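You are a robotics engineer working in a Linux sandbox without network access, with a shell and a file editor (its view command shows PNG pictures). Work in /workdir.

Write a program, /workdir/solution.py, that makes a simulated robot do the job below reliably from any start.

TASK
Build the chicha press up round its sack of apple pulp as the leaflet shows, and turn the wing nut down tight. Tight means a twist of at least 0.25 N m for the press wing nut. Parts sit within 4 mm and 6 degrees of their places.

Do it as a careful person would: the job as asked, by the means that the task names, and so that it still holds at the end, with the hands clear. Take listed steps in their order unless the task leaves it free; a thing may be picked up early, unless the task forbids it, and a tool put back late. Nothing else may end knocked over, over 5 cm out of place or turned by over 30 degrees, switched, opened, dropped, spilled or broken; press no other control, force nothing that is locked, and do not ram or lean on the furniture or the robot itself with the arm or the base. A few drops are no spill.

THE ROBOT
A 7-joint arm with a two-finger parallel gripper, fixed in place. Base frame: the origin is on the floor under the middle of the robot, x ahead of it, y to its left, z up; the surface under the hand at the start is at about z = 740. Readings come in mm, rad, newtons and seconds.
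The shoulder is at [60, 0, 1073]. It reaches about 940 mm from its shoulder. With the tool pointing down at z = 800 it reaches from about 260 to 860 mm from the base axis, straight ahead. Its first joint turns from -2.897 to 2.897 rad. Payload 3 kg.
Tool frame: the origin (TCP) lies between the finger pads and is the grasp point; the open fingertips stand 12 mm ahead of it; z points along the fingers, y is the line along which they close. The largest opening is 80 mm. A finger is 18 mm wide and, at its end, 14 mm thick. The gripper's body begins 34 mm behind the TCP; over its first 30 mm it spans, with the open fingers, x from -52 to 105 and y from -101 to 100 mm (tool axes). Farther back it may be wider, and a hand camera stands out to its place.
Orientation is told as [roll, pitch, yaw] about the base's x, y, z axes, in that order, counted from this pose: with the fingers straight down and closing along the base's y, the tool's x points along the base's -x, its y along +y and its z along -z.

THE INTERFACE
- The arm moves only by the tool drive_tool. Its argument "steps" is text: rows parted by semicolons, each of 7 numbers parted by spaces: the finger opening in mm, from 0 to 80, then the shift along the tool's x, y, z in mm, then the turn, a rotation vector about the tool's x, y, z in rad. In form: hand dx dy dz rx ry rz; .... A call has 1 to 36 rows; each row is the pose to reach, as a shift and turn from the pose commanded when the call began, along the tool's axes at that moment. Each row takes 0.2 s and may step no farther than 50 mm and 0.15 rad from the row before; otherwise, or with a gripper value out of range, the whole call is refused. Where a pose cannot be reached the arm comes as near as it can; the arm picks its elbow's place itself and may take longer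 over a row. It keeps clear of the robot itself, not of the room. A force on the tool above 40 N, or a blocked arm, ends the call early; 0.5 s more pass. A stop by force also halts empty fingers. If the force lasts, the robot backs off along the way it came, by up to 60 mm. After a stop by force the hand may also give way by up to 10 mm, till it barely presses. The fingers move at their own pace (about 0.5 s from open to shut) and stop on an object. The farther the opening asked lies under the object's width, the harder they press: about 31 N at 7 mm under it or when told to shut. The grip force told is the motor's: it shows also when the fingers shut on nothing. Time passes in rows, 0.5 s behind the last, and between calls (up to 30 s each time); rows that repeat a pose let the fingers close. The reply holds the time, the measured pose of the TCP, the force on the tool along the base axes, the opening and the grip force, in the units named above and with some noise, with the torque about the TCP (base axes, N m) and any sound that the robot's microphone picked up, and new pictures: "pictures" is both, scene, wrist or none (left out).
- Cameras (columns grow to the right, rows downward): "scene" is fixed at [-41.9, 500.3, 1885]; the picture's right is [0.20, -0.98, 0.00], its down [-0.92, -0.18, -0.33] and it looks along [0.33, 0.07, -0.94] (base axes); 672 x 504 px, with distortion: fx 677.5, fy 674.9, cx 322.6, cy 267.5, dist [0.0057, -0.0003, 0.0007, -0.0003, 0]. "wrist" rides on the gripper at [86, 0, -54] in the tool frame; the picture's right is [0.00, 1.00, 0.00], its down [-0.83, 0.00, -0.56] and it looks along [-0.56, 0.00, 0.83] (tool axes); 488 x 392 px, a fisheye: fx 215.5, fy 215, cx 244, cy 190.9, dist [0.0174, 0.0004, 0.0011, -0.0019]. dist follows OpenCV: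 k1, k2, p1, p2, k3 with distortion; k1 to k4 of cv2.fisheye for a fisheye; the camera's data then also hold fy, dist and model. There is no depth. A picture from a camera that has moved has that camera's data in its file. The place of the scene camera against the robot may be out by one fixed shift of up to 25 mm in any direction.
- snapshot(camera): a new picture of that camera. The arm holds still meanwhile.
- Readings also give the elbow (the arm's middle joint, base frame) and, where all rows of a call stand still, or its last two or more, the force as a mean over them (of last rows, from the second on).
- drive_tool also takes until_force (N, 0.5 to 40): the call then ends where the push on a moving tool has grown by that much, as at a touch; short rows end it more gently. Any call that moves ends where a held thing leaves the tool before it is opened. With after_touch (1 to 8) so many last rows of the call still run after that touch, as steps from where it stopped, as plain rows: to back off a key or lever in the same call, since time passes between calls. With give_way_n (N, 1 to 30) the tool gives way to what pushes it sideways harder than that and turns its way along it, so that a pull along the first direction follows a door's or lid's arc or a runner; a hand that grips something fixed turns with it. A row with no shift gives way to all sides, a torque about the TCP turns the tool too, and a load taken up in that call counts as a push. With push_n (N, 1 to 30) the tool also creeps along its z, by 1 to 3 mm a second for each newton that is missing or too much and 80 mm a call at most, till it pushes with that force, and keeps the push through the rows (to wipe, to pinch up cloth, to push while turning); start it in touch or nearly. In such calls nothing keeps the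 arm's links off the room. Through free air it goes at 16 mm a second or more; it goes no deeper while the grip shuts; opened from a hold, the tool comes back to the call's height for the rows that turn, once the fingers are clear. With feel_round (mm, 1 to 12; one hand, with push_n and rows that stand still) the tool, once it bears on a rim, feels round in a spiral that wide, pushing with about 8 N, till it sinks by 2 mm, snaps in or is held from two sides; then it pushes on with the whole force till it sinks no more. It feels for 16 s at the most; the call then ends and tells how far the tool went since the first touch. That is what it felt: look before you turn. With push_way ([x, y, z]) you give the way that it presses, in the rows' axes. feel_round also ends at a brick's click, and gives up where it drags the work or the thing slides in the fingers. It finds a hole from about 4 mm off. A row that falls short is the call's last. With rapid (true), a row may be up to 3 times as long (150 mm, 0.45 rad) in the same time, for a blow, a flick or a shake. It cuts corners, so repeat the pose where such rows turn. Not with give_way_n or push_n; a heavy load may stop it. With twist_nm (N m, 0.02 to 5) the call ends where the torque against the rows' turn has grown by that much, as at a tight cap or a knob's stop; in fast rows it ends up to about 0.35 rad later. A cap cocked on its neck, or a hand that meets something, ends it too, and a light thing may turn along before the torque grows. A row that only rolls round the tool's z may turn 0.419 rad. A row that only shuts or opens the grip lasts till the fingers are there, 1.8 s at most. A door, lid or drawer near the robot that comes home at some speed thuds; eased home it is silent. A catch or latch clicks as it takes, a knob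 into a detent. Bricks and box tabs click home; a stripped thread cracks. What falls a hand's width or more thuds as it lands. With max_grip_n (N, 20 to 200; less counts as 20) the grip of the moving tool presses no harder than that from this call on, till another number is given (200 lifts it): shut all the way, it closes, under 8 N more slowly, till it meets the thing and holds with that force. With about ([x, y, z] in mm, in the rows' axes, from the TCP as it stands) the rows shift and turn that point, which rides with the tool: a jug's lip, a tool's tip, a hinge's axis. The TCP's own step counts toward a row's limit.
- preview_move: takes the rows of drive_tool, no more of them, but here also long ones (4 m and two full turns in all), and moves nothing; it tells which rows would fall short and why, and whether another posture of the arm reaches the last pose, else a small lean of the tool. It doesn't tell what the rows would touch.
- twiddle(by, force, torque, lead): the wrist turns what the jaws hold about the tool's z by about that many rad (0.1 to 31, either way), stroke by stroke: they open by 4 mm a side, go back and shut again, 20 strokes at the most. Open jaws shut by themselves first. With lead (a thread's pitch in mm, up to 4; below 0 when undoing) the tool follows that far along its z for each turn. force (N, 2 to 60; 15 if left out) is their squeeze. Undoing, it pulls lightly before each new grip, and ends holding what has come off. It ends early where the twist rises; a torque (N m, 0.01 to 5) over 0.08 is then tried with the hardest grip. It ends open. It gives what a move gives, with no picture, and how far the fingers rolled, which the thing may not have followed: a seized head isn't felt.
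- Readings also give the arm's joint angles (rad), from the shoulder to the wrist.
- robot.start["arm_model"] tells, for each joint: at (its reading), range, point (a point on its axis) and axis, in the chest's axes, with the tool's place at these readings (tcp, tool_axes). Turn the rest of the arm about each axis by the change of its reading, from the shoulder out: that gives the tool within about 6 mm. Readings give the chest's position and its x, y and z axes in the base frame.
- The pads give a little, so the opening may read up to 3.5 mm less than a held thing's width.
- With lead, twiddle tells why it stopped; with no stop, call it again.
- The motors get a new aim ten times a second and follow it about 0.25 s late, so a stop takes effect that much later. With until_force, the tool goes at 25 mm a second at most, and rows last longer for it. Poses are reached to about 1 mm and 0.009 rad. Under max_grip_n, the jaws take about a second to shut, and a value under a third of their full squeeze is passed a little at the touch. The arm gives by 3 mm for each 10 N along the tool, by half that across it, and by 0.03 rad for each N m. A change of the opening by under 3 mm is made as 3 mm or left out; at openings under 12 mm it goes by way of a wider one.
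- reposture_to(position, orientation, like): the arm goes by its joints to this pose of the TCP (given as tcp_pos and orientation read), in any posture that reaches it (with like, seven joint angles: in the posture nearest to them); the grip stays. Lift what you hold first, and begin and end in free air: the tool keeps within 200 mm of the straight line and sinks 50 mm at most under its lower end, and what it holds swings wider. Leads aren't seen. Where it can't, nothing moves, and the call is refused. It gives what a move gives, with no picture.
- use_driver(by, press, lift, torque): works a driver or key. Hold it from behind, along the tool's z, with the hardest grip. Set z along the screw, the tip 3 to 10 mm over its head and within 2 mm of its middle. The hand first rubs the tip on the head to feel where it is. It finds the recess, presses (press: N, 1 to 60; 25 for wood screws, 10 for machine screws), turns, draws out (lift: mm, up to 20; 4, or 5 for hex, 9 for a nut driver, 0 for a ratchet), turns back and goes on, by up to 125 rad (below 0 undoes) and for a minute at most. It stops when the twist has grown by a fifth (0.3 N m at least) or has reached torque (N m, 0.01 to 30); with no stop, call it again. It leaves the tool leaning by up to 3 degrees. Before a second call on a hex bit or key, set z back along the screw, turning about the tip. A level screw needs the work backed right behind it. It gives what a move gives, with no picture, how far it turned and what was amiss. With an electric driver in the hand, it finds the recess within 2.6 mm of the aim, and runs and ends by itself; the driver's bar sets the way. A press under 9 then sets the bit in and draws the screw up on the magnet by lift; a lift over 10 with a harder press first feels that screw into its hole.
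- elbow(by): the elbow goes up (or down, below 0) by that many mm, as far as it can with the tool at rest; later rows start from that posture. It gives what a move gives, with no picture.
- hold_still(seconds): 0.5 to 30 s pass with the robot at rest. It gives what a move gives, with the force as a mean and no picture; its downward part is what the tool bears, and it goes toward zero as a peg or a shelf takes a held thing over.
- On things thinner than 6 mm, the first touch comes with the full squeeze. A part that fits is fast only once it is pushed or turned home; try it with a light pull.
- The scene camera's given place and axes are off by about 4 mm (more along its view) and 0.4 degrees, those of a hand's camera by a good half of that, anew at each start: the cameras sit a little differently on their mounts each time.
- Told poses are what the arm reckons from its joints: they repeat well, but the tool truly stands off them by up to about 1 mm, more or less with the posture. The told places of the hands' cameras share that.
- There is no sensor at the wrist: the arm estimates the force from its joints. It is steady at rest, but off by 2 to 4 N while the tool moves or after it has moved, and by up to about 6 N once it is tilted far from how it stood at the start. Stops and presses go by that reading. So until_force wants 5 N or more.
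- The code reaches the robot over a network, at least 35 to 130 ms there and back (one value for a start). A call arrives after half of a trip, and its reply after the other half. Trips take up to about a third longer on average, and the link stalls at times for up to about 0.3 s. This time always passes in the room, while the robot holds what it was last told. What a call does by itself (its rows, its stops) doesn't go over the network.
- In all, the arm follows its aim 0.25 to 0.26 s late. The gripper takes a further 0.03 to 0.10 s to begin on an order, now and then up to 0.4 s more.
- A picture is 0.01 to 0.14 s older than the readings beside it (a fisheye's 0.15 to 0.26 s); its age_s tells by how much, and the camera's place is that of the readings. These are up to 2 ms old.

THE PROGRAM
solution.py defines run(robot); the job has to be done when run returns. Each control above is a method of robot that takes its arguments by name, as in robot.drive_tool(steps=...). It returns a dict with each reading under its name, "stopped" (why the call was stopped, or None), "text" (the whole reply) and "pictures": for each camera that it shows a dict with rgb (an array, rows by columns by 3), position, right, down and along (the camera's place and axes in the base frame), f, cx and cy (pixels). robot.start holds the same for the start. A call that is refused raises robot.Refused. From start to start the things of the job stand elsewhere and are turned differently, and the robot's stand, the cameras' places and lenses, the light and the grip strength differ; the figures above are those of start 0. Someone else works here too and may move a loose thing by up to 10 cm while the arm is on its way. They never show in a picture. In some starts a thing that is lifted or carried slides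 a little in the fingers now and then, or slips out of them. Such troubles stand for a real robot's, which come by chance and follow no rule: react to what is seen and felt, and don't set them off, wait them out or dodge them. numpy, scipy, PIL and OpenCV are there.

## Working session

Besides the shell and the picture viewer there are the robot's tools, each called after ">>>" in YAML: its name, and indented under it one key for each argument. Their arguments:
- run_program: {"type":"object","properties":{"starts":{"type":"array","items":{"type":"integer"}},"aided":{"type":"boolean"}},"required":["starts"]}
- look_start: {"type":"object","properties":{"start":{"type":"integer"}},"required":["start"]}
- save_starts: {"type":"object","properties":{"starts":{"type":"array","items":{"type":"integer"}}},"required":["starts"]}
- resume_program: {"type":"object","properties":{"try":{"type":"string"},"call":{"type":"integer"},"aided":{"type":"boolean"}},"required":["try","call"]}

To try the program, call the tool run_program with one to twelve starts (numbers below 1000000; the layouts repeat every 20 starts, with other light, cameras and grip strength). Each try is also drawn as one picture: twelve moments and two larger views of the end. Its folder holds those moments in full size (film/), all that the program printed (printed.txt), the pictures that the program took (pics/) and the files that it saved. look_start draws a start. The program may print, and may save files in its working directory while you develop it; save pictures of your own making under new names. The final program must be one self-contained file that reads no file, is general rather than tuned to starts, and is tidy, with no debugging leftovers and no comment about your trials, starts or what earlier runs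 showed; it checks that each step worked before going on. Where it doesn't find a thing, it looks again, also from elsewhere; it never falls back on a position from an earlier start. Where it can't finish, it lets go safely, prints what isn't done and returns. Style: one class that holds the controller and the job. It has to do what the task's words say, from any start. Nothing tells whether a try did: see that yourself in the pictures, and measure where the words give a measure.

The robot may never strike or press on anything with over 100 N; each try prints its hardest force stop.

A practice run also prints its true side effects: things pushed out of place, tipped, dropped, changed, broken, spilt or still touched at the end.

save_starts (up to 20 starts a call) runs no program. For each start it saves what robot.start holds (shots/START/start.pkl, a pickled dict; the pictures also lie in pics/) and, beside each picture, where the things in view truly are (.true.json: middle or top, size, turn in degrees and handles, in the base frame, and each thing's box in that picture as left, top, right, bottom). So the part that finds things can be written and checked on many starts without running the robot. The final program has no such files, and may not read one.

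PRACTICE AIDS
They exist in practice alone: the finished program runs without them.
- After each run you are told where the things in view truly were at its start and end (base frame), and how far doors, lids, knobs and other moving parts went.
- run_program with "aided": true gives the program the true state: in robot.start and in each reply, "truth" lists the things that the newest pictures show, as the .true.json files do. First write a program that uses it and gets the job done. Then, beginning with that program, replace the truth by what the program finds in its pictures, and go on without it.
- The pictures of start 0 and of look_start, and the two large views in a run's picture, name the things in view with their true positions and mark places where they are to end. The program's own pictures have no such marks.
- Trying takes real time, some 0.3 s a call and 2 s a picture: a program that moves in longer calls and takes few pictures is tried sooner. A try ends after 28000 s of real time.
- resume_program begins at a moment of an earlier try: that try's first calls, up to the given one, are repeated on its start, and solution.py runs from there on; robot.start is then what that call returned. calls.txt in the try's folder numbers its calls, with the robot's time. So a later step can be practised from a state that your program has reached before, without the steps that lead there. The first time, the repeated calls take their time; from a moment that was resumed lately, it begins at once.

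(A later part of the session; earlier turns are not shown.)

```bash
cd /workdir && cat lg.sh off.py dev_log.py dev_truth.py dev_a.py; ls; ls runs 2>/dev/null | tail -20
```

```text
grep -n "" runs/$1/log.txt | grep -v "seat fit [a-z]* True\|track \[\|posture\|hold \[\|held at\|   open \|nut spin\|wings off\|examine\|as much as was ask\|rested" | cut -c1-${2:-200}
import subprocess,importlib,sys
import os
if not os.environ.get('NOBUILD'): subprocess.run(['bash','/workdir/build.sh','/workdir/sol_off.py'],cwd='/workdir')
import sol_off as S
from sol_off import *
import cam,pickle,glob,time
from cam import save
np.set_printoptions(precision=2,suppress=True,linewidth=170)
SH=S.shapes()
def blank():
    b=object.__new__(S.PressBuilder); b.shapes=SH; b.held=None; b.lens=(np.array([[0,1,0],[-.827,0,-.5623],[-.5623,0,.827]]).T,np.array([85.8,0,-53.9])); b.opening=80.; b.mount=np.zeros(6); b.white=np.array([-.04,-.05]); b.things=[]; b.mishaps=[]; b.views=[]; b.random=np.random.default_rng(0); return b
def tool_of(c):
    A=cam.axes(c); M=np.array([[0,1,0],[-.827,0,-.5623],[-.5623,0,.827]]); R=A.T@M
    return R,np.array(c['position'])-R@[85.8,0,-53.9]
def views_of(b,d): return [b.make_view(c,tool_of(c)) for c in (cam.loadpic(f) for f in sorted(glob.glob(f'/workdir/runs/{d}/pics/*wrist.png')))]
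def draw(b,v,things,box=None,k=2,blind=False,r=1):
    x,y,w,h=box or (0,0,v.rgb.shape[1],v.rgb.shape[0]); x=max(0,min(x,v.rgb.shape[1]-w)); y=max(0,min(y,v.rgb.shape[0]-h))
    im=v.rgb.copy()
    if blind: im[v.blind>0]//=2
    im=cv2.resize(im[y:y+h,x:x+w],None,fx=k,fy=k,interpolation=cv2.INTER_CUBIC); im=np.clip((im/255.)**.7*280,0,255).astype(np.uint8)
    for t in things:
        for u,w_ in b.visible_edges(v,t)[1]: cv2.circle(im,(int(((u-x+.5)*k-.5)*8),int(((w_-y+.5)*k-.5)*8)),int(8*r),(0,255,255),-1,cv2.LINE_AA,3)
    return im
def zoom(b,v,t,w=130,h=100,k=4):
    u=b.project(v,t.shape.cloud.mean(0)@t.pose[0].T+t.pose[1]).astype(int); return draw(b,v,[t],(u[0]-w//2,u[1]-h//2,w,h),k)
def sheet(ims,n,name='a.png'):
    ims=list(ims)+[ims[0]*0]*(-len(ims)%n); save(name,np.vstack([np.hstack(ims[k:k+n]) for k in range(0,len(ims),n)]))
KIND={'oak stave':'stave','press block':'block','half plate':'plate','iron hoop':'hoop','thrust washer':'washer','press wing nut':'nut'}
def true_things(b,T):
    out=[]
    for t in T:
        k=KIND.get(t['name'])
        if not k or t['tilt']: continue
        R=turn(np.radians(t['yaw'])*Z); c=np.array(t['centre'],float); z=t['foot_top_z'][0]
        c[2]=z+{'stave':57.5,'block':22.5,'washer':6}.get(k,0)
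        if k=='plate': c-=R@Y*28
        out.append(b.thing(k,(R,c)))
    return out
def survey_dir(i):
    return '005_start17' if i==17 else sorted(d.split('/')[-1] for d in glob.glob(f'/workdir/runs/01[01]_start{i}'))[-1]
def survey(i):
    b=blank(); s=cam.start(i); b.shoulder=np.array([60,0,1073.]); b.roll_range=[-3.648,2.077]; b.views=views_of(b,survey_dir(i)); b.balance_white(b.views[1:4],b.views[2].tool[1]); 
    for v in b.views: b.update_view(v)
    return b
GR=S.grasps()
def scene(i):
    """true upright parts + detected rest"""
    b=blank(); b.grasps=GR; b.shoulder=np.array([60,0,1073.]); b.roll_range=[-3.648,2.077]
    _,T=pickle.load(open(f'/workdir/v/s{i}.pkl','rb')); tr=cam.truth(i); b.things=true_things(b,tr)
    for k,p in T:
        x=b.thing(k,p)
        if k in('press','rack','leaflet','nut') or k=='stave' and abs(p[0][2,2])<.95: b.things.append(x)
        if k=='press': b.press=x
    b.seen_on_table=[b.middle(t)[:2] for t in b.things if t.kind!='leaflet']; b.places=b.lay_out()
    return b
def load(d,state=None):
    f=sorted(glob.glob(f'/workdir/runs/{d}/state_*.pkl')); f=f[0] if state is None else (f[state] if isinstance(state,int) else glob.glob(f'/workdir/runs/{d}/*_{state}.pkl')[0])
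    st=pickle.load(open(f,'rb')); b=blank(); b.grasps=GR
    b.mount,b.white,b.lens,b.shoulder,b.roll_range,b.seen_on_table=st['mount'],st['white'],st['lens'],st['shoulder'],st['roll_range'],st['seen']
    for k,p,pl,sc in st['things']:
        if k=='washer' and not st.get('v'): p=p[0],p[1]+6*p[0][:,2]
        t=b.thing(k,p); t.place,t.score,t.doubtful=pl,sc,False; b.things.append(t)
        if k=='press': b.press=t
    b.places=b.lay_out()
    for t in b.things: t.place=min((q for q in b.places if q.kind==t.kind),key=lambda q:b.misfit(t,q)) if t.place else None
    return b
def pics(d): return sorted(glob.glob(f'/workdir/runs/{d}/pics/*wrist.png'))
def view(b,f,opening=80.):
    c=cam.loadpic(f); b.opening=opening; return b.make_view(c,compose(camera_pose(c),inverse(b.lens)))
def top(b,size=260,k=.75,label=''):
    P=b.press.pose; n=int(2*size*k); im=np.full((n,n,3),235,np.uint8)
    col=dict(press=(200,60,60),rack=(200,200,150),stave=(210,140,20),block=(120,50,20),plate=(230,190,60),hoop=(50,50,50),washer=(90,120,200),nut=(255,0,120),leaflet=(180,180,180))
    f=lambda p:(int(n/2+p[1]*k),int(n/2+p[0]*k))
    pts=[(p[2],f(p),col[t.kind]) for t in b.things for p in ((t.shape.cloud@t.pose[0].T+t.pose[1])-P[1])@P[0]]
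    for z,q,c in sorted(pts): cv2.circle(im,q,2,tuple(int(x*(1-z/400)) for x in c),-1)
    s=(b.shoulder-P[1])@P[0]; cv2.line(im,f(unit(s*[1,1,0])*200),f(unit(s*[1,1,0])*260),(0,160,0),2); cv2.putText(im,label,(5,20),0,.6,(0,0,0),2); cv2.rectangle(im,(0,0),(n-1,n-1),(0,0,0))
    return im
def pic_of(d,call):
    """picture file taken by this call (a snapshot)"""
    n=[int(l.split()[0]) for l in open(f'/workdir/runs/{d}/calls.txt') if l.split()[-1]=='snapshot']
    f=pics(d); f=f[len(f)-len(n):] if len(f)>=len(n) else f
    return f[n.index(call)-len(n)]
from scipy.spatial import ConvexHull
_HULL={}
def hull_com(kind):
    if kind not in _HULL:
        f=SH[kind]; g=np.random.default_rng(0).uniform(f.cloud.min(0),f.cloud.max(0),(200000,3)); g=g[np.min([gap_to(s,g) for s in f.solids],0)<0]
        c=np.vstack([outline(s,1.5)[0][:,:3] for s in f.solids]); _HULL[kind]=c[ConvexHull(c).vertices]-g.mean(0),g.mean(0)
    return _HULL[kind]
def topple(kind,pose):
    """quasi-static rest on the table"""
    h,com=hull_com(kind); R=pose[0]; at=R@com+pose[1]; rg=np.random.default_rng(0)
    for step in (.03,)*120+(.01,)*30+(.002,)*40+(.0004,)*30:
        a=rg.uniform(0,6.3)+np.arange(48)*np.pi/24; T=np.concatenate([[R],turn(step*np.c_[np.cos(a),np.sin(a),0*a])@R]); R=T[(-(T[:,2]@h.T).min(1)).argmin()]
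    k=abs(R[2]).argmax()
    if abs(R[2,k])>.9995: R=turn(np.cross(R[:,k]*np.sign(R[2,k]),Z))@R
    return R,np.r_[(at-R@com)[:2],TABLE-(h@R[2]).min()-R[2]@com]
tl=lambda p: np.degrees(np.arccos(min(1,-p[0][2,2])))
ptl=lambda p: np.degrees(np.arccos(np.clip(p[0][2,2],-1,1)))
def ladder(b,pl,out,n_max=6):
    b.take_stock=b.tour=lambda *k:None
    for n in range(n_max):
        parts=b.candidates(pl); pl.limit=AWKWARD+(0 if pl.kind=='nut' else 2*n)
        if not parts: out.append(pl.kind+':none'); return False
        t1=time.time(); p=next(b.moves(parts,pl),None)
        if p is None:
            s=next(filter(None,(b.plan_shove(x,pl) for x in parts)),None)
            if s:
                x=s.part; out.append('%s SHOVE(%s tilt %d %.0fs)'%(x.kind,(s.shift@b.press.pose[0])[:2].round(),tl(s.start),time.time()-t1)); x.pose=shifted(x.pose,s.shift); continue
            p=next(b.moves(b.neighbours(parts),pl),None)
        if p is None: x=parts[0]; out.append(x.kind+' STUCK'); x.pose=pl.poses[0]; x.place=pl; return False
        x=p.part; x.pose=p.end.part
        if p.place is pl:
            x.place=pl; out.append('%s%.0f(t%d w%d d%.0f)'%(pl.kind[0],p.cost,tl(p.end.tool),p.grasp.width,p.end.drop) if p.cost>8 or n else 'f' if p.grasp.width==11 else '%.0f'%p.end.drop); return True
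        lv='L' if p.start.opening-p.grasp.width>14 else ''
        if p.place.tilted:
            x.pose=topple(x.kind,x.pose); out.append('%s TIP%s(%.0f w%d t%d,%d %d->%d %.0fs)'%(x.kind,lv,p.cost,p.grasp.width,tl(p.start.tool),tl(p.end.tool),ptl(p.end.part),ptl(x.pose),time.time()-t1))
        else: out.append('%s PARK%s(%.0f w%d t%d,%d z%.0f %.0fs)'%(x.kind,lv,p.cost,p.grasp.width,tl(p.start.tool),tl(p.end.tool),abs(x.pose[0][2,2]),time.time()-t1))
    out.append('LOOP'); x.pose=pl.poses[0]; x.place=pl
    return False


import pickle as _pk, time as _time, traceback as _tb, os as _os
np.set_printoptions(precision=1, suppress=True, linewidth=200)
_LOG = open('log.txt', 'w')
_N = [0]
def L(*a): print(*a, file=_LOG, flush=True)
def _deg(R): return np.degrees(turn_vector(R))
def _wrap(name, before=None, after=None):
    f = getattr(PressBuilder, name)
    def g(self, *a, **k):
        st = before(self, *a, **k) if before else None
        try: r = f(self, *a, **k)
        except Trouble as e:
            L('  !!', name, e, '| call', _N[0]); raise
        if after: after(self, st, r, *a, **k)
        return r
    setattr(PressBuilder, name, g)
class _Count:
    def __init__(s, r): s.r = r; s.start = r.start; s.Refused = r.Refused; s.truth = {}
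    def __getattr__(s, n):
        def f(**k):
            _N[0] += 1
            x = getattr(s.r, n)(**k)
            if x.get('truth') is not None: s.truth = x['truth']
            t = x.get('text', '')
            snd = [l for l in t.split('\n') if 'sound' in l.lower() or 'heard' in l.lower()]
            if x.get('stopped') or snd: L('     call', _N[0], n, str(x.get('stopped'))[:70], snd, 'F', x.get('contact_force'))
            return x
        return f
def _true(self, part):
    T = getattr(self.robot, 'truth', None)
    if not T: return ''
    T = T.get('things', []) if isinstance(T, dict) else T
    m = self.middle(part); c = [t for t in T if np.linalg.norm(np.array(t['centre']) - m) < 25]
    return ' true ' + str([(t['name'][-5:], np.array(t['centre']) - m, t['yaw'], t['tilt']) for t in c])
def _dump(self, name):
    _pk.dump(dict(things=[(t.kind, t.pose, bool(t.place), t.score) for t in self.things], mount=self.mount, white=self.white, lens=self.lens,
                  shoulder=self.shoulder, roll_range=self.roll_range, seen=self.seen_on_table, call=_N[0], v=2), open(name, 'wb'))
def _stock(self): return ' '.join('%s:%d' % (k, self.missing(k)) for k in STOCK if self.missing(k)) + ' | low ' + str([(t.kind, round(float(t.score), 2), self.middle(t).round()) for t in self.loose_parts() if t.score < .6 or not self.lies_flat(t)])
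_wrap('calibrate', None, lambda s, st, r, v: L('press', s.press.pose[1], round(np.degrees(heading(s.press.pose[0][:, 0])), 1), 'mount', s.mount[:3], 'call', _N[0]))
_wrap('take_stock', None, lambda s, st, r, *a, **k: L('scanned, missing', _stock(s), 'call', _N[0], 'cpu %.0f' % _time.process_time()))
_wrap('inspect', lambda s, p, *a, **k: L(' inspect', p, 'before: missing', _stock(s)), lambda s, st, r, *a, **k: L('   -> missing', _stock(s), 'call', _N[0]))
_wrap('look', None, lambda s, st, r: setattr(s, '_view', r))
def _tilt(p): return round(np.degrees(np.arccos(min(1, -p[0][2, 2]))))
_wrap('pick', lambda s, p: (_dump(s, 'state_%04d.pkl' % _N[0]), L('PICK', p.part.kind, s.middle(p.part), 'tip %d' % np.degrees(np.arccos(p.end.part[0][2, 2].clip(-1, 1))) if p.place.tilted else '' if p.place in s.places else 'park', 'cost %.1f w%d open %d tilt %d/%d drop %.0f' % (p.cost, p.grasp.width, p.start.opening, _tilt(p.start.tool), _tilt(p.end.tool), p.end.drop), 'call', _N[0], 't', s.reply['time'], 'cpu %.0f' % _time.process_time())),
      lambda s, st, r, p: L('   held at', s.opening, 'joints', s.joints))
_wrap('track', lambda s, p, v: p.pose, lambda s, st, r, p, v: L('   track', p.pose[1] - st[1], _deg(p.pose[0] @ st[0].T), 'rate %.2f' % s.rating(p, v[-1:]), _true(s, p)))
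_wrap('check_hold', lambda s: s.held.pose, lambda s, st, r: L('   hold', compose(s.held.pose, inverse(st))[1], _deg(s.held.pose[0] @ st[0].T), 'rate %.2f' % s.rating(s.held.part, [s._view]), 'call', _N[0], _true(s, s.held.part)))
_wrap('set_opening', lambda s, w: L('   open', w, 'at', s.tool[1], 'F', s.reply['contact_force'], 'call', _N[0]) if w else None)
_wrap('put', lambda s, p: s.held.part, lambda s, st, r, p: L('   put', r, 'call', _N[0], _true(s, st)))
_wrap('check_seats', lambda s, p: _N[0], lambda s, st, r, p: L('   seated, calls', _N[0] - st, _true(s, p)))
_wrap('shove', lambda s, p: (_dump(s, 'state_%04d.pkl' % _N[0]), L('SHOVE', p.part.kind, s.middle(p.part), p.shift, 'tilt', _tilt(p.start), 'cost %.1f' % p.cost, 'call', _N[0], 'cpu %.0f' % _time.process_time())))
_wrap('recover', lambda s, p: L('RECOVER held', bool(s.held), s.opening, 'at', s.tool[1], 'call', _N[0]))
_wrap('set_aside', lambda s, p: L('  set aside', 'call', _N[0]))
_wrap('travel', None, lambda s, st, r, g, *a: L('   (posture)', s.joints - s.posture(*s.tool).joints, _N[0]) if abs(s.joints - s.posture(*s.tool).joints).max() > 0.6 else None)
_wrap('rest_arm', lambda s: _N[0], lambda s, st, r: L('   rested', s.joints, _N[0] - st) if _N[0] > st else None)
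_seems = PressBuilder.seems_seated
def _seat(self, part, views, tol):
    pose, mid = part.pose, self.middle(part); fit = self.fit; out = []
    def spy(t, v, *a, **k):
        fit(t, v, *a, **k); out[:] = self.middle(t) - mid, _deg(t.pose[0] @ pose[0].T), 'edges %.2f' % self.match(t, v).edges
    self.fit = spy
    try: r = _seems(self, part, views, tol)
    finally: del self.fit
    if not r or len(views) > 1 or part is getattr(self, '_last', None): L('   seat fit', part.kind, r, *out, _true(self, part) if len(views) > 1 else '')
    return r
PressBuilder.seems_seated = _seat
_wrap('check_seats', lambda s, p: setattr(s, '_last', p))
def _show(s, tag): L('  nut', tag, 'call', _N[0], 't', s.reply['time'], 'z %.1f' % (s.tool[1][2] - TABLE), 'yaw %.3f' % heading(-s.tool[0][:, 0]), 'q7 %.2f' % s.joints[6], 'F', s.reply['contact_force'], 'T', s.reply['wrist_torque'], 'w', s.opening)
_wrap('spin_round', None, lambda s, st, r, a, *b, **k: _show(s, 'spin %.2f %s' % (a, r)))
_wrap('find_wings', lambda s, n: n.pose, lambda s, st, r, n: L('  wings off %.2f z %.1f -> %.1f yaw %.3f' % (r, st[1][2] - TABLE, n.pose[1][2] - TABLE, heading(n.pose[0][:, 0]))))
_wrap('tighten', lambda s, n: _dump(s, 'state_%04d.pkl' % _N[0]), lambda s, st, r, n: L('TIGHT', _N[0], s.reply['time']))
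_wrap('push_wings', lambda s, n: _dump(s, 'state_%04d.pkl' % _N[0]))
def _resume(robot, path):
    d = _pk.load(open(path, 'rb'))
    b = object.__new__(PressBuilder); b.robot = robot; b.shapes, b.grasps = shapes(), grasps(); b.held = None; b.random = np.random.default_rng(0)
    b.mount, b.white, b.lens, b.shoulder, b.roll_range, b.seen_on_table = d['mount'], d['white'], d['lens'], d['shoulder'], d['roll_range'], d['seen']
    b.things = []
    for k, p, pl, sc in d['things']:
        if k == 'washer' and not d.get('v'): p = p[0], p[1] + 6 * p[0][:, 2]
        t = b.thing(k, p); t.place, t.score, t.doubtful = pl, sc, False; b.things.append(t)
        if k == 'press': b.press = t
    b.places = b.lay_out(); b.mishaps = []
    for t in b.things:
        t.place = min((q for q in b.places if q.kind == t.kind), key=lambda q: b.misfit(t, q)) if t.place else None
    _N[0] = d['call']
    b.asked = 80.0; b.note(robot.hold_still(seconds=0.5)); b.asked = min(b.opening, 80.0)
    return b
_wrap('way_out', None, lambda s, st, r, p: L('   way out', r) if r.any() else None)
_fit0 = PressBuilder.fit
def _centre(self, hoop, f=PressBuilder.centre_hoop):
    seat = hoop.pose[1]
    def spy(t, v, *a, **k):
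        _fit0(self, t, v, *a, **k); L('   hoop off', t.pose[1] - seat, 'call', _N[0], _true(self, t))
    self.fit = spy
    try: f(self, hoop)
    finally: del self.fit
PressBuilder.centre_hoop = _centre
_wrap('survey_press', lambda s: L(' survey press', _N[0]), lambda s, st, r: (_dump(s, 'exam_%04d.pkl' % _N[0]), L('   -> press: open', len(s.open_places()), 'missing', _stock(s), 'call', _N[0])))
_wrap('examine', None, lambda s, st, r, Q, v: L('   examine', [(q.kind, s.places.index(q), q not in s.open_places()) for q in Q], _N[0]))

_rng = np.random.default_rng()
_TRUTH = {}
_wrap('look', None, lambda s, st, r: (_TRUTH.__setitem__(_N[0], (s.robot.truth, s.opening)), _N[0] % 5 or _pk.dump(_TRUTH, open('truth.pkl', 'wb'))))
_NAMES = dict(stave='stave', block='block', plate='plate', hoop='hoop', washer='washer', nut='nut')
def _strangers(b, kind):
    out = []
    for call in sorted(_TRUTH)[-4:]:
        T = _TRUTH[call][0]; T = T.get('things', []) if isinstance(T, dict) else T
        for t in T:
            c = np.array(t['centre'], float)
            if t['name'].endswith(kind) and not any(np.linalg.norm(b.middle(x) - c) < 12 for x in b.things if x.kind == kind) and not any(np.linalg.norm(o[0] - c) < 5 for o in out):
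                out.append((c, 'press frame', (c - b.press.pose[1]) @ b.press.pose[0], t['yaw'], t['tilt']))
    return out
_wrap('inspect', None, lambda s, st, r, *a, **k: [L('   UNKNOWN', k, x) for k in _NAMES for x in _strangers(s, k)])

_wrap('recover', lambda s, p: _dump(s, 'rec_%04d.pkl' % _N[0]))
_wrap('withdraw', lambda s: _pk.dump(_TRUTH, open('truth.pkl', 'wb')))
_wrap('survey_press', None, lambda s, st, r: [L('   UNKNOWN', k, x) for k in _NAMES for x in _strangers(s, k)])

def run(robot):
    try:
        b = PressBuilder(_Count(robot)); b.build(); _dump(b, 'end_%04d.pkl' % _N[0]); L('END', _N[0], b.reply['time'], 'cpu %.0f' % _time.process_time())
    except Exception:
        L(_tb.format_exc())
base.pkl
build.sh
cam.py
cases.py
col.py
dev_a.py
dev_b.py
dev_c.py
dev_d1.py
dev_drop.py
dev_h.py
dev_log.py
dev_nut.py
dev_survey.py
dev_truth.py
e1.py
e2.py
e3.py
ed.py
explib.py
lg.sh
log.txt
m1.py
m2.py
m3.py
meas.py
o1.txt
o2.txt
off.py
old_survey_solution.py
ortho.py
pics
runs
shots
sol_off.py
solution.py
src
src_bak1
src_bak2
src_bak3
src_bak4
start0
t1.py
t10.py
t11.py
t12.py
t13.py
t14.py
t15.py
t16.py
t17.py
t18.py
t19.py
t2.py
t20.py
t21.py
t22.py
t23.py
t24.py
t25.py
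t26.py
t27.py
t3.py
t30.py
t31.py
t32.py
t33.py
t34.py
t35.py
t36.py
t37.py
t38.py
t39.py
t4.py
t40.py
t41.py
t42.py
t43.py
t44.py
t45.py
t46.py
t47.py
t48.py
t5.py
t6.py
t7.py
t8.py
t9.py
v
024_start48
024_start50
024_start51
025_start52
025_start55
025_start58
025_start59
026_start58
027_start60
027_start61
027_start62
027_start64
027_start66
027_start67
027_start69
027_start72
027_start83
027_start85
027_start88
027_start90
```

```bash
cd /workdir && cat t48.py t46.py t47.py ed.py
```

```text
from off import *
rg=np.random.default_rng(int(sys.argv[1])); kinds=sys.argv[3:]
for it in range(int(sys.argv[2])):
    kind=kinds[it%len(kinds)]; i=rg.integers(20); b=scene(i)
    k=rg.choice([n for n,p in enumerate(b.places) if p.kind==kind])
    for pl in b.places[:k]:
        c=b.loose_parts(pl.kind)
        if c: c[0].pose=pl.poses[0]; c[0].place=pl
    pl=b.places[k]; c=b.loose_parts(kind)
    if not c: continue
    x=c[0]
    for o in c[1:]: b.forget(o)
    while True:
        R=Rotation.random(random_state=rg).as_matrix() if rg.random()<.6 else turn(rg.uniform(0,6.3)*Z); a=rg.uniform(0,6.3); d=np.r_[np.cos(a),np.sin(a),0]
        p0=topple(kind,(R,b.press.pose[1]+d*260)); gap=rg.uniform(.5,14); pc=b.points_on(b.press)
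        for s in range(0,200):
            x.pose=shifted(p0,-s*d)
            if b.clearance(x.shape,x.pose,pc)<gap: break
        if b.clearance(x.shape,x.pose,b.cloud([x]))>0 and (b.points_on(x)-b.press.pose[1]).dot(b.press.pose[0][:,0]).min()>-200: break
    m=b.middle(x); off=(m-b.press.pose[1])@b.press.pose[0]; head='%d %s lay%d #%d up%s at%s gap%.0f r%.0f'%(it,kind,i,k,x.pose[0][2].round(1),off[:2].round(),gap,np.hypot(*(m-b.shoulder)[:2])); out=[]
    st=[(t.kind,t.pose,b.places.index(t.place) if t.place else None) for t in b.things]
    ok=ladder(b,pl,out); print('  ' if ok else '!!',head,'|',' '.join(out),flush=True)
    if not ok: pickle.dump((i,k,st),open('/workdir/v/stuck_%s_%d.pkl'%(sys.argv[1],it),'wb'))
from off import *
b=load('025_start52','0419'); pl=b.open_places()[0]; x=b.loose_parts('block')[0]
P=b.press.pose; print((b.middle(x)-P[1])@P[0], np.degrees(heading(P[0].T@x.pose[0][:,1])), 'clear',b.clearance(x.shape,x.pose,b.cloud([x])))
t=time.time(); sh=b.pushes(x); print([ (s@P[0])[:2].round() for s in sh],time.time()-t)
for s in sh:
    t=time.time(); r=b.shove_for(x,s); print((s@P[0])[:2].round(), r and (r.cost,tl(r.start)),time.time()-t)
save('a.png',top(b,260,1.5))
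from off import *
seed=int(sys.argv[1])
for i in map(int,sys.argv[2:]):
    b=scene(i); rg=np.random.default_rng(seed*100+i); t=time.time(); out=[]
    b.shoulder=b.shoulder+np.r_[rg.normal(size=2)*3,0]
    for x in b.loose_parts():
        m=b.middle(x); x.pose=compose((turn(rg.normal()*.015*Z),m+np.r_[rg.normal(size=2)*1.0,0]),shifted(x.pose,-m))
    for pl in b.places: ladder(b,pl,out)
    print(i,'%.0fs'%(time.time()-t),' '.join(out),flush=True)
def sub(path, old, new):
    s=open(path).read(); assert s.count(old)==1, (path, old[:60], s.count(old)); open(path,'w').write(s.replace(old,new))
def cut(path, start, end, new):
    s=open(path).read(); assert s.count(start)==1,(start,s.count(start)); i=s.index(start); j=s.index(end,i+1) if end else len(s); open(path,'w').write(s[:i]+new+s[j:])
H,A,V,S,P,U,J=['/workdir/src/'+n+'.py' for n in '00_head 10_arm 20_vision 30_search 40_plan 45_survey 50_job'.split()]
```

```bash
cd /workdir && for n in 69 90; do echo "=== $n"; bash lg.sh 027_start$n 190 | grep -v "  nut \|   put True\|seated, calls\|^[0-9]*:PICK" ; done; df -h /workdir | tail -1
```

```text
=== 69
16:press [ 320.5 -529.7  740. ] 90.1 mount [-2.8  1.9 -0. ] call 33
17: inspect [  94.8 -587.2  755.5] before: missing stave:1 | low [('plate', 0.6, array([  95., -587.,  756.])), ('nut', 0.6, array([-157., -434.,  754.]))]
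22:   -> missing stave:1 | low [('nut', 0.6, array([-157., -434.,  754.]))] call 42
23:   UNKNOWN stave (array([ 353., -404.,  784.]), 'press frame', array([125.7, -32.8,  44. ]), -90.0, 44)
24: inspect [-157.  -433.7  754. ] before: missing stave:1 | low [('nut', 0.6, array([-157., -434.,  754.]))]
29:   -> missing stave:1 | low [] call 50
30:   UNKNOWN stave (array([ 353., -404.,  784.]), 'press frame', array([125.7, -32.8,  44. ]), -90.0, 44)
31: inspect [ 377.4 -399.4  762.4] before: missing stave:1 | low []
36:   -> missing  | low [('stave', 0.8, array([ 354., -404.,  785.]))] call 58
37:scanned, missing  | low [('stave', 0.8, array([ 354., -404.,  785.]))] call 58 cpu 43
116: survey press 202
126:   -> press: open 10 missing  | low [('stave', 0.8, array([ 354., -404.,  785.]))] call 212
153:     call 256 drive_tool stopped in row 12: the held thing left the tool; the commanded pose is ['heard: thud'] F [-0.4, 0.6, -1.1]
154:  !! travel the arm did not get to its goal (stopped in row 12: the held thing left the tool; the commanded pose is now the measured one) | call 256
155:  !! put the arm did not get to its goal (stopped in row 12: the held thing left the tool; the commanded pose is now the measured one) | call 256
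156:RECOVER held True 0.0 at [ 240.3 -510.7 1031.5] call 256
157: survey press 257
167:   -> press: open 9 missing  | low [] call 268
168: inspect [ 240.3 -510.7  770. ] before: missing  | low []
169:   -> missing  | low [] call 276
183:  !! track the stave is not where it was | call 297
184:  !! pick the stave is not where it was | call 297
185:RECOVER held False 45.1 at [ 398.5 -352.3  837.8] call 297
186: inspect [ 398.5 -352.3  770. ] before: missing stave:1 | low []
187:   -> missing  | low [] call 306
222:   hoop off [-0.2  0.3  0. ] call 371  true [(' hoop', array([-0.3, -0.6, -0.5]), 110.0, 0)]
260:SHOVE block [ 301.6 -688.1  762.5] [109.4  11.9   0. ] tilt 23 cost 3.2 call 426 cpu 163
263: inspect [ 410.2 -675.   762.5] before: missing block:1 | low []
265:   -> missing  | low [] call 441
300: survey press 492
307:   -> press: open 0 missing  | low [] call 502
325:     call 551 drive_tool stopped in row 27: the torque grew by the amount asked; the commanded  [] F [0.3, 0.1, -0.9]
902:TIGHT 1169 1833.0
909:   seat fit nut False [-0.1  0.1 -0.3] [ 0.1 -0.6  0.3] edges 0.33  true [('asher', array([ -0.5,  -1.3, -21.8]), -139.0, 0)]
913:END 1180 1853.3 cpu 188
=== 90
4:press [479.6 270.1 740. ] -180.0 mount [ 2.6  2.5 -0.1] call 33
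5: inspect [355.2  34.2 755.5] before: missing  | low [('plate', 0.6, array([355.,  34., 756.])), ('plate', 0.56, array([ 361., -204.,  755.]))]
8:   -> missing  | low [('plate', 0.56, array([ 361., -204.,  755.]))] call 42
9: inspect [ 361.1 -203.7  755.5] before: missing  | low [('plate', 0.56, array([ 361., -204.,  755.]))]
13:   -> missing  | low [] call 50
14:scanned, missing  | low [] call 50 cpu 36
110:   seat fit stave False [-1.8 -1.9  1. ] [-0.4 -0.1  4. ] edges 0.59 
111: survey press 207
121:   -> press: open 9 missing  | low [] call 217
153: survey press 270
156:   seat fit stave False [-1.6  0.5 -2.7] [ 0.3  0.1 -1. ] edges 0.12  true [('stave', array([-1. ,  4.3,  0.5]), -18.0, 5)]
164:   seat fit stave False [1.5 1.1 1.3] [ 0.4 -1.  -1.3] edges 0.17  true [('stave', array([-19.3, -13.7,   6.5]), 13.0, 145)]
167:   -> press: open 9 missing  | low [('stave', 0.56, array([459., 213., 849.])), ('stave', 0.73, array([481., 196., 854.]))] call 280
168:  !! check_seats a stave does not sit in its place | call 280
169:  !! check_seats a stave does not sit in its place | call 280
170:RECOVER held False 79.8 at [477.3 268.9 995. ] call 280
171: survey press 281
181:   -> press: open 9 missing  | low [('stave', 0.68, array([481., 196., 854.])), ('stave', 0.63, array([459., 214., 848.]))] call 291
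182: inspect [477.3 268.9 770. ] before: missing  | low [('stave', 0.68, array([481., 196., 854.])), ('stave', 0.63, array([459., 214., 848.]))]
183:   -> missing  | low [('stave', 0.68, array([481., 196., 854.])), ('stave', 0.59, array([459., 214., 848.]))] call 299
187:   way out [ -0. -30.   0.]
194:RECOVER held True 31.2 at [ 459.7  205.9 1021.6] call 312
195:  set aside call 313
200: survey press 320
211:   -> press: open 8 missing  | low [] call 331
212: inspect [459.7 205.9 770. ] before: missing  | low []
214:   -> missing  | low [] call 339
237:   hoop off [-0.4 -1.5  0. ] call 386  true [(' hoop', array([-0.2,  0.4,  0.5]), 51.0, 0)]
242:     call 393 drive_tool stopped in row 1: the force on the tool passed its limit at 40 N (the  [] F [-1.1, 0.6, 0.7]
328:     call 541 drive_tool stopped in row 27: the torque grew by the amount asked; the commanded  [] F [0.4, -0.5, 1.5]
890:TIGHT 1156 1826.8
893:   seat fit nut False [ 0.4 -0.3  0.2] [ 0.1 -0.2  0.2] edges 0.34  true [('asher', array([ -0.6,   0.9, -21.6]), -153.0, 0)]
896:END 1167 1847.9 cpu 144
/dev/vda        252G  3.8G   78G   5% /
```

```bash
cd /workdir && for n in 83 67 72; do echo "=== $n"; bash lg.sh 027_start$n 190 | grep -v "  nut \|   put True\|seated, calls\|^[0-9]*:PICK" ; done
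```

```text
=== 83
2:press [481.  220.4 740. ] -179.9 mount [-1.5 -1.6 -2.2] call 33
3: inspect [265.5 534.9 797.5] before: missing  | low [('stave', 0.58, array([265., 535., 798.])), ('stave', 0.58, array([271., 570., 798.])), ('plate', 0.53, array([ 295., -238.,  755.]))]
6:   -> missing  | low [('plate', 0.53, array([ 295., -238.,  755.]))] call 41
7: inspect [ 295.3 -238.3  755.5] before: missing  | low [('plate', 0.53, array([ 295., -238.,  755.]))]
11:   -> missing  | low [] call 50
12:scanned, missing  | low [] call 50 cpu 34
87:     call 177 drive_tool stopped in row 4: the held thing left the tool; the commanded pose is  [] F [0.6, 1.9, -0.6]
88:  !! pick the stave did not get through (stopped in row 4: the held thing left the tool; the commanded pose is now the measured one) | call 177
89:RECOVER held True 0.0 at [406.7 566.9 887.5] call 177
90: inspect [406.7 566.9 770. ] before: missing stave:1 | low []
92:   -> missing  | low [] call 187
152:   hoop off [-3.1  0.3  0. ] call 293  true [(' hoop', array([-0.8,  0.2,  0.5]), -44.0, 0)]
153:   hoop off [ 0.1 -2.4  0. ] call 309  true [(' hoop', array([-1. , -1.1,  0.5]), -46.0, 0)]
154:   hoop off [ 0.  -2.1  0. ] call 323  true [(' hoop', array([-1. , -0.4,  0.5]), -46.0, 0)]
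239: survey press 460
246:   -> press: open 0 missing  | low [] call 470
282:     call 567 drive_tool stopped in row 14: the torque grew by the amount asked; the commanded  [] F [2.1, 1.6, 1.3]
300:TIGHT 590 1214.3
303:   seat fit nut False [-0.2 -0.3 -0.3] [-0.3 -0.1  1.1] edges 0.36  true [('asher', array([ -1. ,  -0.4, -22.8]), 64.0, 0)]
306:END 601 1234.2 cpu 107
=== 67
7:press [480.  269.4 740. ] -180.0 mount [ 2.8  1.8 -1.3] call 33
8: inspect [ 444.1 -150.   755.5] before: missing  | low [('plate', 0.59, array([ 444., -150.,  756.]))]
13:   -> missing  | low [] call 42
14:scanned, missing  | low [] call 42 cpu 34
81:     call 152 drive_tool stopped in row 7: the held thing left the tool; the commanded pose is  ['heard: thud'] F [-0.4, -0.2, -1.5]
82:  !! travel the arm did not get to its goal (stopped in row 7: the held thing left the tool; the commanded pose is now the measured one) | call 152
83:  !! put the arm did not get to its goal (stopped in row 7: the held thing left the tool; the commanded pose is now the measured one) | call 152
84:RECOVER held True 0.0 at [ 545.1  397.2 1014. ] call 152
85: survey press 153
92:   -> press: open 12 missing stave:1 | low [] call 163
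93:   UNKNOWN stave (array([600., 524., 745.]), 'press frame', array([-120.1, -254.6,    5. ]), 159.0, 90)
94: inspect [545.1 397.2 770. ] before: missing stave:1 | low []
97:   -> missing  | low [] call 171
121: survey press 210
130:   -> press: open 10 missing  | low [] call 221
185:   hoop off [-1.1 -0.2  0. ] call 316  true [(' hoop', array([ 0.1,  0.8, -0.5]), 43.0, 0)]
260: survey press 431
267:   -> press: open 0 missing  | low [] call 441
303:     call 536 drive_tool stopped in row 14: the torque grew by the amount asked; the commanded  [] F [-0.7, -0.1, -0.1]
320:TIGHT 557 1175.6
323:   seat fit nut False [ 0.4  0.2 -0.3] [ 0.1 -0.3 -1.2] edges 0.40  true [('asher', array([  0. ,  -0.4, -22. ]), 82.0, 0)]
326:END 568 1195.7 cpu 114
=== 72
3:press [396.8 424.6 740. ] -135.0 mount [-1.6  0.7 -3.6] call 33
4: inspect [200.1 423.1 797.5] before: missing  | low [('stave', 0.59, array([200., 423., 798.])), ('plate', 0.53, array([604.,  30., 755.]))]
5:   -> missing  | low [('plate', 0.53, array([604.,  30., 755.]))] call 42
6: inspect [604.   30.  755.5] before: missing  | low [('plate', 0.53, array([604.,  30., 755.]))]
9:   -> missing  | low [] call 50
10:scanned, missing  | low [] call 50 cpu 34
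138:   hoop off [0.5 2.6 0. ] call 272  true [(' hoop', array([-0.3, -0.3,  0.5]), -173.0, 0)]
139:   hoop off [0.7 2.1 0. ] call 286  true [(' hoop', array([-0.5,  0.2,  0.5]), -173.0, 0)]
143:   hoop off [1.3 1.4 0. ] call 302  true [(' hoop', array([-0.1, -0.1,  0.5]), -174.0, 0)]
186:SHOVE block [486.4 345.7 762.5] [82.3 73.   0. ] tilt 23 cost 3.2 call 366 cpu 135
188: inspect [567.8 419.8 762.5] before: missing block:1 | low []
190:   -> missing  | low [] call 380
228: survey press 435
235:   -> press: open 0 missing  | low [] call 445
271:     call 540 drive_tool stopped in row 14: the torque grew by the amount asked; the commanded  [] F [2.1, 1.6, 0.1]
287:TIGHT 559 1182.8
289:   seat fit nut False [-0.1 -0.1 -0.4] [ 0.2 -0.3  0.1] edges 0.37  true [('asher', array([ -0.8,   1.4, -22.6]), -172.0, 0)]
293:END 570 1202.2 cpu 155
```

```bash
cd /workdir && sed -n 98,215p runs/027_start90/log.txt | cut -c1-210
```

```text
   (posture) [-1.1 -0.2  1.  -0.   0.4  0.1 -0.3] 188
   rested [ 0.6 -0.2  0.   2.4  0.   1.   0.6] 2
PICK stave [625.6 532.4 797.5]  cost 5.1 w32 open 45 tilt 8/8 drop 13 call 189 t 395.3 cpu 64
   track [ 0.3 -0.9  0. ] [ 0.   0.  -1.8] rate 0.79  true [('stave', array([ 0.1,  0.5, -0.5]), 166.0, 0)]
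   track [-0.1  0.1  0. ] [-0.  -0.   0.6] rate 0.85  true [('stave', array([ 0.1,  0.4, -0.5]), 166.0, 0)]
   hold [-0.5  0.1 -1. ] [ 0.5 -0.8 -0.1] rate 0.89 call 197  true [('stave', array([-0.6, -0.5, -0.1]), 166.0, 1)]
   held at 31.2 joints [ 0.7  0.8  0.1  1.3 -0.   0.9 -0.6]
   hold [ 0.  0. -0.] [ 0.   0.  -0.2] rate 0.82 call 199  true [('stave', array([-0.6, -0.6, -0.3]), 126.0, 1)]
   hold [-0.2 -0.  -0.1] [-0.1  0.5  0.1] rate 0.74 call 201  true [('stave', array([-0.5,  0.1, -0.6]), 126.0, 1)]
   open 37 at [427.1 231.5 918.5] F [1.2, 0.0, 1.7] call 204
   put True call 206  true [('stave', array([-0.3,  0.2, -0.5]), 125.0, 0)]
   seat fit stave True [-0.8 -0.6 -0.8] [-0.2  0.8 -0.1] edges 0.71 
   seat fit stave False [-1.8 -1.9  1. ] [-0.4 -0.1  4. ] edges 0.59 
 survey press 207
   examine [('stave', 8, False)] 217
   seat fit stave True [-0.4  0.4  0.3] [0.9 0.8 0.5] edges 0.70  true [('stave', array([-0.3, -0.4, -0.5]), -126.0, 0)]
   seat fit stave True [-0.3 -0.2  0. ] [-0.2  0.7 -0.5] edges 0.72  true [('stave', array([-0.3,  0.2, -0.5]), 125.0, 0)]
   seat fit stave True [ 0.  -0.   0.1] [0.4 0.8 0.3] edges 0.71  true [('stave', array([ 0.9, -0.1, -0.5]), -90.0, 0)]
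   seat fit stave True [ 0.1 -0.  -0.4] [0.  0.2 0.9] edges 0.58  true [('stave', array([ 1. ,  0.2, -0.5]), 55.0, 0)]
   seat fit stave True [-0.1 -0.5 -0.2] [ 0.1 -0.2 -0.2] edges 0.70  true [('stave', array([-0. , -0.4, -0.5]), 126.0, 0)]
   seat fit stave True [0.2 0.2 0.1] [ 1.  -0.6 -0.3] edges 0.63  true [('stave', array([-0.2, -0.5, -0.5]), 162.0, 0)]
   seat fit stave True [-0.4 -0.1 -0. ] [0.5 0.2 0.3] edges 0.62  true [('stave', array([-0. , -0.5, -0.5]), 18.0, 0)]
   seat fit stave True [ 0.  -0.6 -0.3] [-0.4 -0.2  0.2] edges 0.67  true [('stave', array([-0.1, -0.1, -0.5]), -90.0, 0)]
   -> press: open 9 missing  | low [] call 217
   seated, calls 11  true [('stave', array([-0.3,  0.2, -0.5]), 125.0, 0)]
PICK stave [539.5 636.2 797.5]  cost 6.8 w32 open 45 tilt 22/22 drop 13 call 217 t 449.2 cpu 69
   track [-0.3 -0.2  0. ] [0.  0.  1.7] rate 0.82  true [('stave', array([ 0.8,  0. , -0.5]), -111.0, 0)]
   track [ 1.1 -0.3  0. ] [-0. -0. -0.] rate 0.86  true [('stave', array([-0.3,  0.4, -0.5]), -111.0, 0)]
   hold [0.6 0.1 0.2] [ 0.5 -1.4  0.1] rate 0.90 call 228  true [('stave', array([-1.5,  1.2,  0.2]), -111.0, 1)]
   held at 31.2 joints [ 1.1  1.  -0.1  1.  -0.3  1.1  1.5]
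   hold [ 0.4  0.  -0.2] [ 0.2 -0.2  0.2] rate 0.86 call 230  true [('stave', array([ 0.2, -1. ,  0.3]), -20.0, 1)]
   hold [-0.  -0.1  0. ] [-0.1  0.2  0.2] rate 0.81 call 232  true [('stave', array([-0.8, -0.6,  0.4]), -19.0, 2)]
   open 37 at [459.2 207.3 918.6] F [1.1, 0.9, 3.0] call 234
   put True call 236  true [('stave', array([-0. ,  0.3, -0.5]), -18.0, 0)]
   seat fit stave True [ 0.  -0.7 -0.6] [-0.3  0.3  0.2] edges 0.76 
   seated, calls 1  true [('stave', array([-0. ,  0.3, -0.5]), -18.0, 0)]
PICK stave [683.7 237.9 756. ] park cost 3.4 w11 open 24 tilt 0/0 drop 0 call 237 t 490.9 cpu 72
   track [-0.7 -0.5  0. ] [ 0.  -0.   0.1] rate 0.88  true [('stave', array([0. , 0.6, 0. ]), 78.0, 90)]
   track [0. 0. 0.] [-0.  0. -0.] rate 0.86  true [('stave', array([0. , 0.6, 0. ]), 78.0, 90)]
   hold [ 0.1 -0.  -1.6] [-0.   0.4 -0.2] rate 0.73 call 245  true [('stave', array([ 0.2,  0.2, -1.3]), 116.0, 90)]
   held at 10.4 joints [ 0.5  0.7 -0.2  1.7  0.2  0.8  0.4]
   hold [-0.3  0.  -0.2] [0.1 0.1 0. ] rate 0.79 call 247  true [('stave', array([ 0. , -0. , -1.5]), 131.0, 89)]
     call 250 drive_tool stopped in row 8: the force on the tool changed by as much as was aske [] F [-1.4, 0.1, 2.8]
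   open 16 at [659.3  30.9 771.3] F [-1.4, 0.1, 2.8] call 250
   put True call 252  true [('stave', array([-0.6, -0.1,  0. ]), 90.0, 90)]
PICK stave [639.6  30.1 756. ]  cost 13.2 w11 open 24 tilt 30/60 drop 9 call 252 t 517.8 cpu 73
   track [ 1.6 -0.2  0. ] [-0.  0. -0.] rate 0.74  true [('stave', array([-2.3,  0.1,  0. ]), 90.0, 90)]
   track [0.3 0.  0. ] [ 0.  -0.  -0.1] rate 0.68  true [('stave', array([-2.6,  0. ,  0. ]), 90.0, 90)]
   hold [-0.5  0.  -1.3] [-0.1  0.2  0.1] rate 0.73 call 260  true [('stave', array([-1.8,  0.3, -1.5]), -13.0, 90)]
   held at 10.4 joints [-0.1  0.5  0.2  2.5  0.2 -0.4 -0.2]
   hold [-0.   0.  -0.1] [0. 0. 0.] rate 0.66 call 262  true [('stave', array([-2.1, -0. ,  2. ]), 18.0, 180)]
   hold [-5.9  0.   5.1] [-0.  22.2 -0.1] rate 0.55 call 264  true [('stave', array([18.9,  6.1,  4. ]), 18.0, 180)]
     call 267 drive_tool stopped in row 10: the force on the tool changed by as much as was ask [] F [-0.2, -1.8, -0.4]
   open 16 at [503.6 210.5 919.9] F [-0.2, -1.8, -0.4] call 267
   put True call 269  true [('stave', array([-19.3, -13.7,   6.5]), 13.0, 145)]
 survey press 270
   examine [('hoop', 10, False)] 280
   seat fit stave True [ 0.2 -0.4  0.2] [0.  0.3 0.2] edges 0.70  true [('stave', array([-0.3, -0.4, -0.5]), -126.0, 0)]
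   seat fit stave False [-1.6  0.5 -2.7] [ 0.3  0.1 -1. ] edges 0.12  true [('stave', array([-1. ,  4.3,  0.5]), -18.0, 5)]
   seat fit stave True [-0.5 -0.3  0. ] [-0.3  0.8 -0.6] edges 0.63  true [('stave', array([-0.3,  0.2, -0.5]), 125.0, 0)]
   seat fit stave True [-0.  -0.5  0.1] [-0.2  0.8  0.2] edges 0.74  true [('stave', array([ 0.9, -0.1, -0.5]), -90.0, 0)]
   seat fit stave True [ 0.1  0.2 -0.5] [ 0.1  0.4 -0.2] edges 0.63  true [('stave', array([ 1. ,  0.2, -0.5]), 54.0, 0)]
   seat fit stave True [-0.1 -0.5 -0.1] [ 0.1 -0.3 -0. ] edges 0.69  true [('stave', array([-0. , -0.4, -0.5]), 126.0, 0)]
   seat fit stave True [-0.3 -0.1  0.2] [ 0.7 -0.   0.2] edges 0.65  true [('stave', array([-0.2, -0.5, -0.5]), 162.0, 0)]
   seat fit stave True [-0.1 -0.   0.2] [ 0.7 -0.   0.2] edges 0.65  true [('stave', array([-0. , -0.5, -0.5]), 18.0, 0)]
   seat fit stave True [ 0.1 -0.7 -0.5] [-0.2 -0.3  0.1] edges 0.69  true [('stave', array([-0.1, -0.1, -0.5]), -90.0, 0)]
   seat fit stave False [1.5 1.1 1.3] [ 0.4 -1.  -1.3] edges 0.17  true [('stave', array([-19.3, -13.7,   6.5]), 13.0, 145)]
   examine [('stave', 8, False)] 280
   examine [('stave', 9, False)] 280
   -> press: open 9 missing  | low [('stave', 0.56, array([459., 213., 849.])), ('stave', 0.73, array([481., 196., 854.]))] call 280
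  !! check_seats a stave does not sit in its place | call 280
  !! check_seats a stave does not sit in its place | call 280
RECOVER held False 79.8 at [477.3 268.9 995. ] call 280
 survey press 281
   examine [('stave', 8, False)] 291
   seat fit stave True [ 0.6 -0.2  0.3] [ 0.1 -0.1 -0.7] edges 0.74  true [('stave', array([-0.3, -0.4, -0.5]), -126.0, 0)]
   seat fit stave True [-0.3 -0.7  0.2] [-0.8  0.7 -0.5] edges 0.68  true [('stave', array([-0.3,  0.2, -0.5]), 125.0, 0)]
   seat fit stave True [0.  0.  0.1] [0.2 0.8 0. ] edges 0.72  true [('stave', array([ 0.9, -0.1, -0.5]), -90.0, 0)]
   seat fit stave True [-0.1 -0.1 -0.3] [-0.4  0.7 -0.5] edges 0.63  true [('stave', array([ 1. ,  0.2, -0.5]), 54.0, 0)]
   seat fit stave True [-0.1 -0.6 -0.2] [ 0.  -0.  -0.2] edges 0.73  true [('stave', array([-0. , -0.4, -0.5]), 126.0, 0)]
   seat fit stave True [ 0.3 -0.1  0.3] [ 0.8 -0.6  0. ] edges 0.70  true [('stave', array([-0.2, -0.5, -0.5]), 162.0, 0)]
   seat fit stave True [-0.1  0.2  0. ] [ 0.8  0.1 -0. ] edges 0.62  true [('stave', array([-0. , -0.5, -0.5]), 18.0, 0)]
   seat fit stave True [ 0.1 -0.9 -0.1] [-0.6 -0.3 -0.2] edges 0.65  true [('stave', array([-0.1, -0.1, -0.5]), -90.0, 0)]
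   -> press: open 9 missing  | low [('stave', 0.68, array([481., 196., 854.])), ('stave', 0.63, array([459., 214., 848.]))] call 291
 inspect [477.3 268.9 770. ] before: missing  | low [('stave', 0.68, array([481., 196., 854.])), ('stave', 0.63, array([459., 214., 848.]))]
   -> missing  | low [('stave', 0.68, array([481., 196., 854.])), ('stave', 0.59, array([459., 214., 848.]))] call 299
PICK stave [480.6 196.2 854.3]  cost 8.4 w32 open 45 tilt 37/8 drop 13 call 299 t 629.3 cpu 104
   track [-1.2 -0.6 -0.1] [ 1.2 -0.1 -0.4] rate 0.78  true [('stave', array([ 0.7,  0.4, -0.3]), 13.0, 145)]
   track [-0.1  0.   0.1] [ 0.3  0.  -0.1] rate 0.71  true [('stave', array([ 0.8,  0.4, -0.4]), 13.0, 145)]
   way out [ -0. -30.   0.]
   hold [ 2.1 -0.   9.5] [  0.5 -15.4  -0.3] rate 0.67 call 307  true [('stave', array([-2.9, -5.4,  5.5]), 12.0, 139)]
   held at 31.2 joints [ 1.4 -0.5 -1.   3.   0.8 -0.3 -2.4]
   (posture) [-0.7 -0.1  0.7 -0.   0.4  0.1 -0.3] 310
   hold [-1.  -0.  -3.4] [0.1 1.4 0.1] rate 0.75 call 311  true [('stave', array([1.3, 1.4, 5.3]), 161.0, 177)]
     call 312 drive_tool stopped in row 7: the force on the tool changed by as much as was aske [] F [-0.3, -0.3, 3.5]
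  !! put the stave did not get through (stopped in row 7: the force on the tool changed by as much as was asked; the commanded pose now lies on the row's line, as far along as the tool got) | call 312
RECOVER held True 31.2 at [ 459.7  205.9 1021.6] call 312
  set aside call 313
   hold [-0.9  0.  -4.9] [-0.   1.5  0.3] rate 0.78 call 316  true [('stave', array([-0.5, -0.5, -0.1]), -43.0, 178)]
     call 318 drive_tool stopped in row 8: the force on the tool changed by as much as was aske [] F [-0.8, 1.1, 2.3]
   open 37 at [639.4  30.1 856.7] F [-0.8, 1.1, 2.3] call 318
   put True call 320  true [('stave', array([-1.6, -0.1, -0.5]), -43.0, 180)]
 survey press 320
   examine [('stave', 8, True)] 331
   seat fit stave True [0.4 0.1 0.4] [ 0.6  0.  -0.3] edges 0.71  true [('stave', array([-0.3, -0.4, -0.5]), -126.0, 0)]
   seat fit stave True [-0.6  0.  -0. ] [-0.5  1.1 -0.2] edges 0.73  true [('stave', array([ 0.7,  0.2, -0.5]), 126.0, 0)]
   seat fit stave True [-0.1  0.3  0.1] [0.7 0.8 0.1] edges 0.71  true [('stave', array([ 0.9, -0.1, -0.5]), -90.0, 0)]
   seat fit stave True [-0.3  0.1 -0.2] [-0.3  0.5 -0.6] edges 0.64  true [('stave', array([ 1. ,  0.2, -0.5]), 54.0, 0)]
   seat fit stave True [-0.2 -0.4  0. ] [ 0.3 -0.1  0.3] edges 0.68  true [('stave', array([-0. , -0.4, -0.5]), 126.0, 0)]
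   seat fit stave True [ 0.1 -0.4  0.1] [ 0.3 -0.2 -0.2] edges 0.62  true [('stave', array([-0.2, -0.5, -0.5]), 162.0, 0)]
   seat fit stave True [-0.7  0.   0.2] [0.6 0.5 0.5] edges 0.67  true [('stave', array([-0. , -0.5, -0.5]), 18.0, 0)]
   seat fit stave True [-0.  -0.5 -0.3] [-0.  -0.2  0.4] edges 0.69  true [('stave', array([-0.1, -0.1, -0.5]), -90.0, 0)]
   seat fit stave True [ 0.1 -0.6  0.3] [-0.5  0.5  0.1] edges 0.70  true [('stave', array([ 1. , -0.7, -0.5]), -18.0, 0)]
   -> press: open 8 missing  | low [] call 331
 inspect [459.7 205.9 770. ] before: missing  | low []
   (posture) [-0.7 -0.1  0.7 -0.   0.2  0.  -0.2] 338
   -> missing  | low [] call 339
PICK stave [639.6  30.1 797.5]  cost 5.1 w32 open 45 tilt 8/8 drop 13 call 339 t 719.4 cpu 115
```

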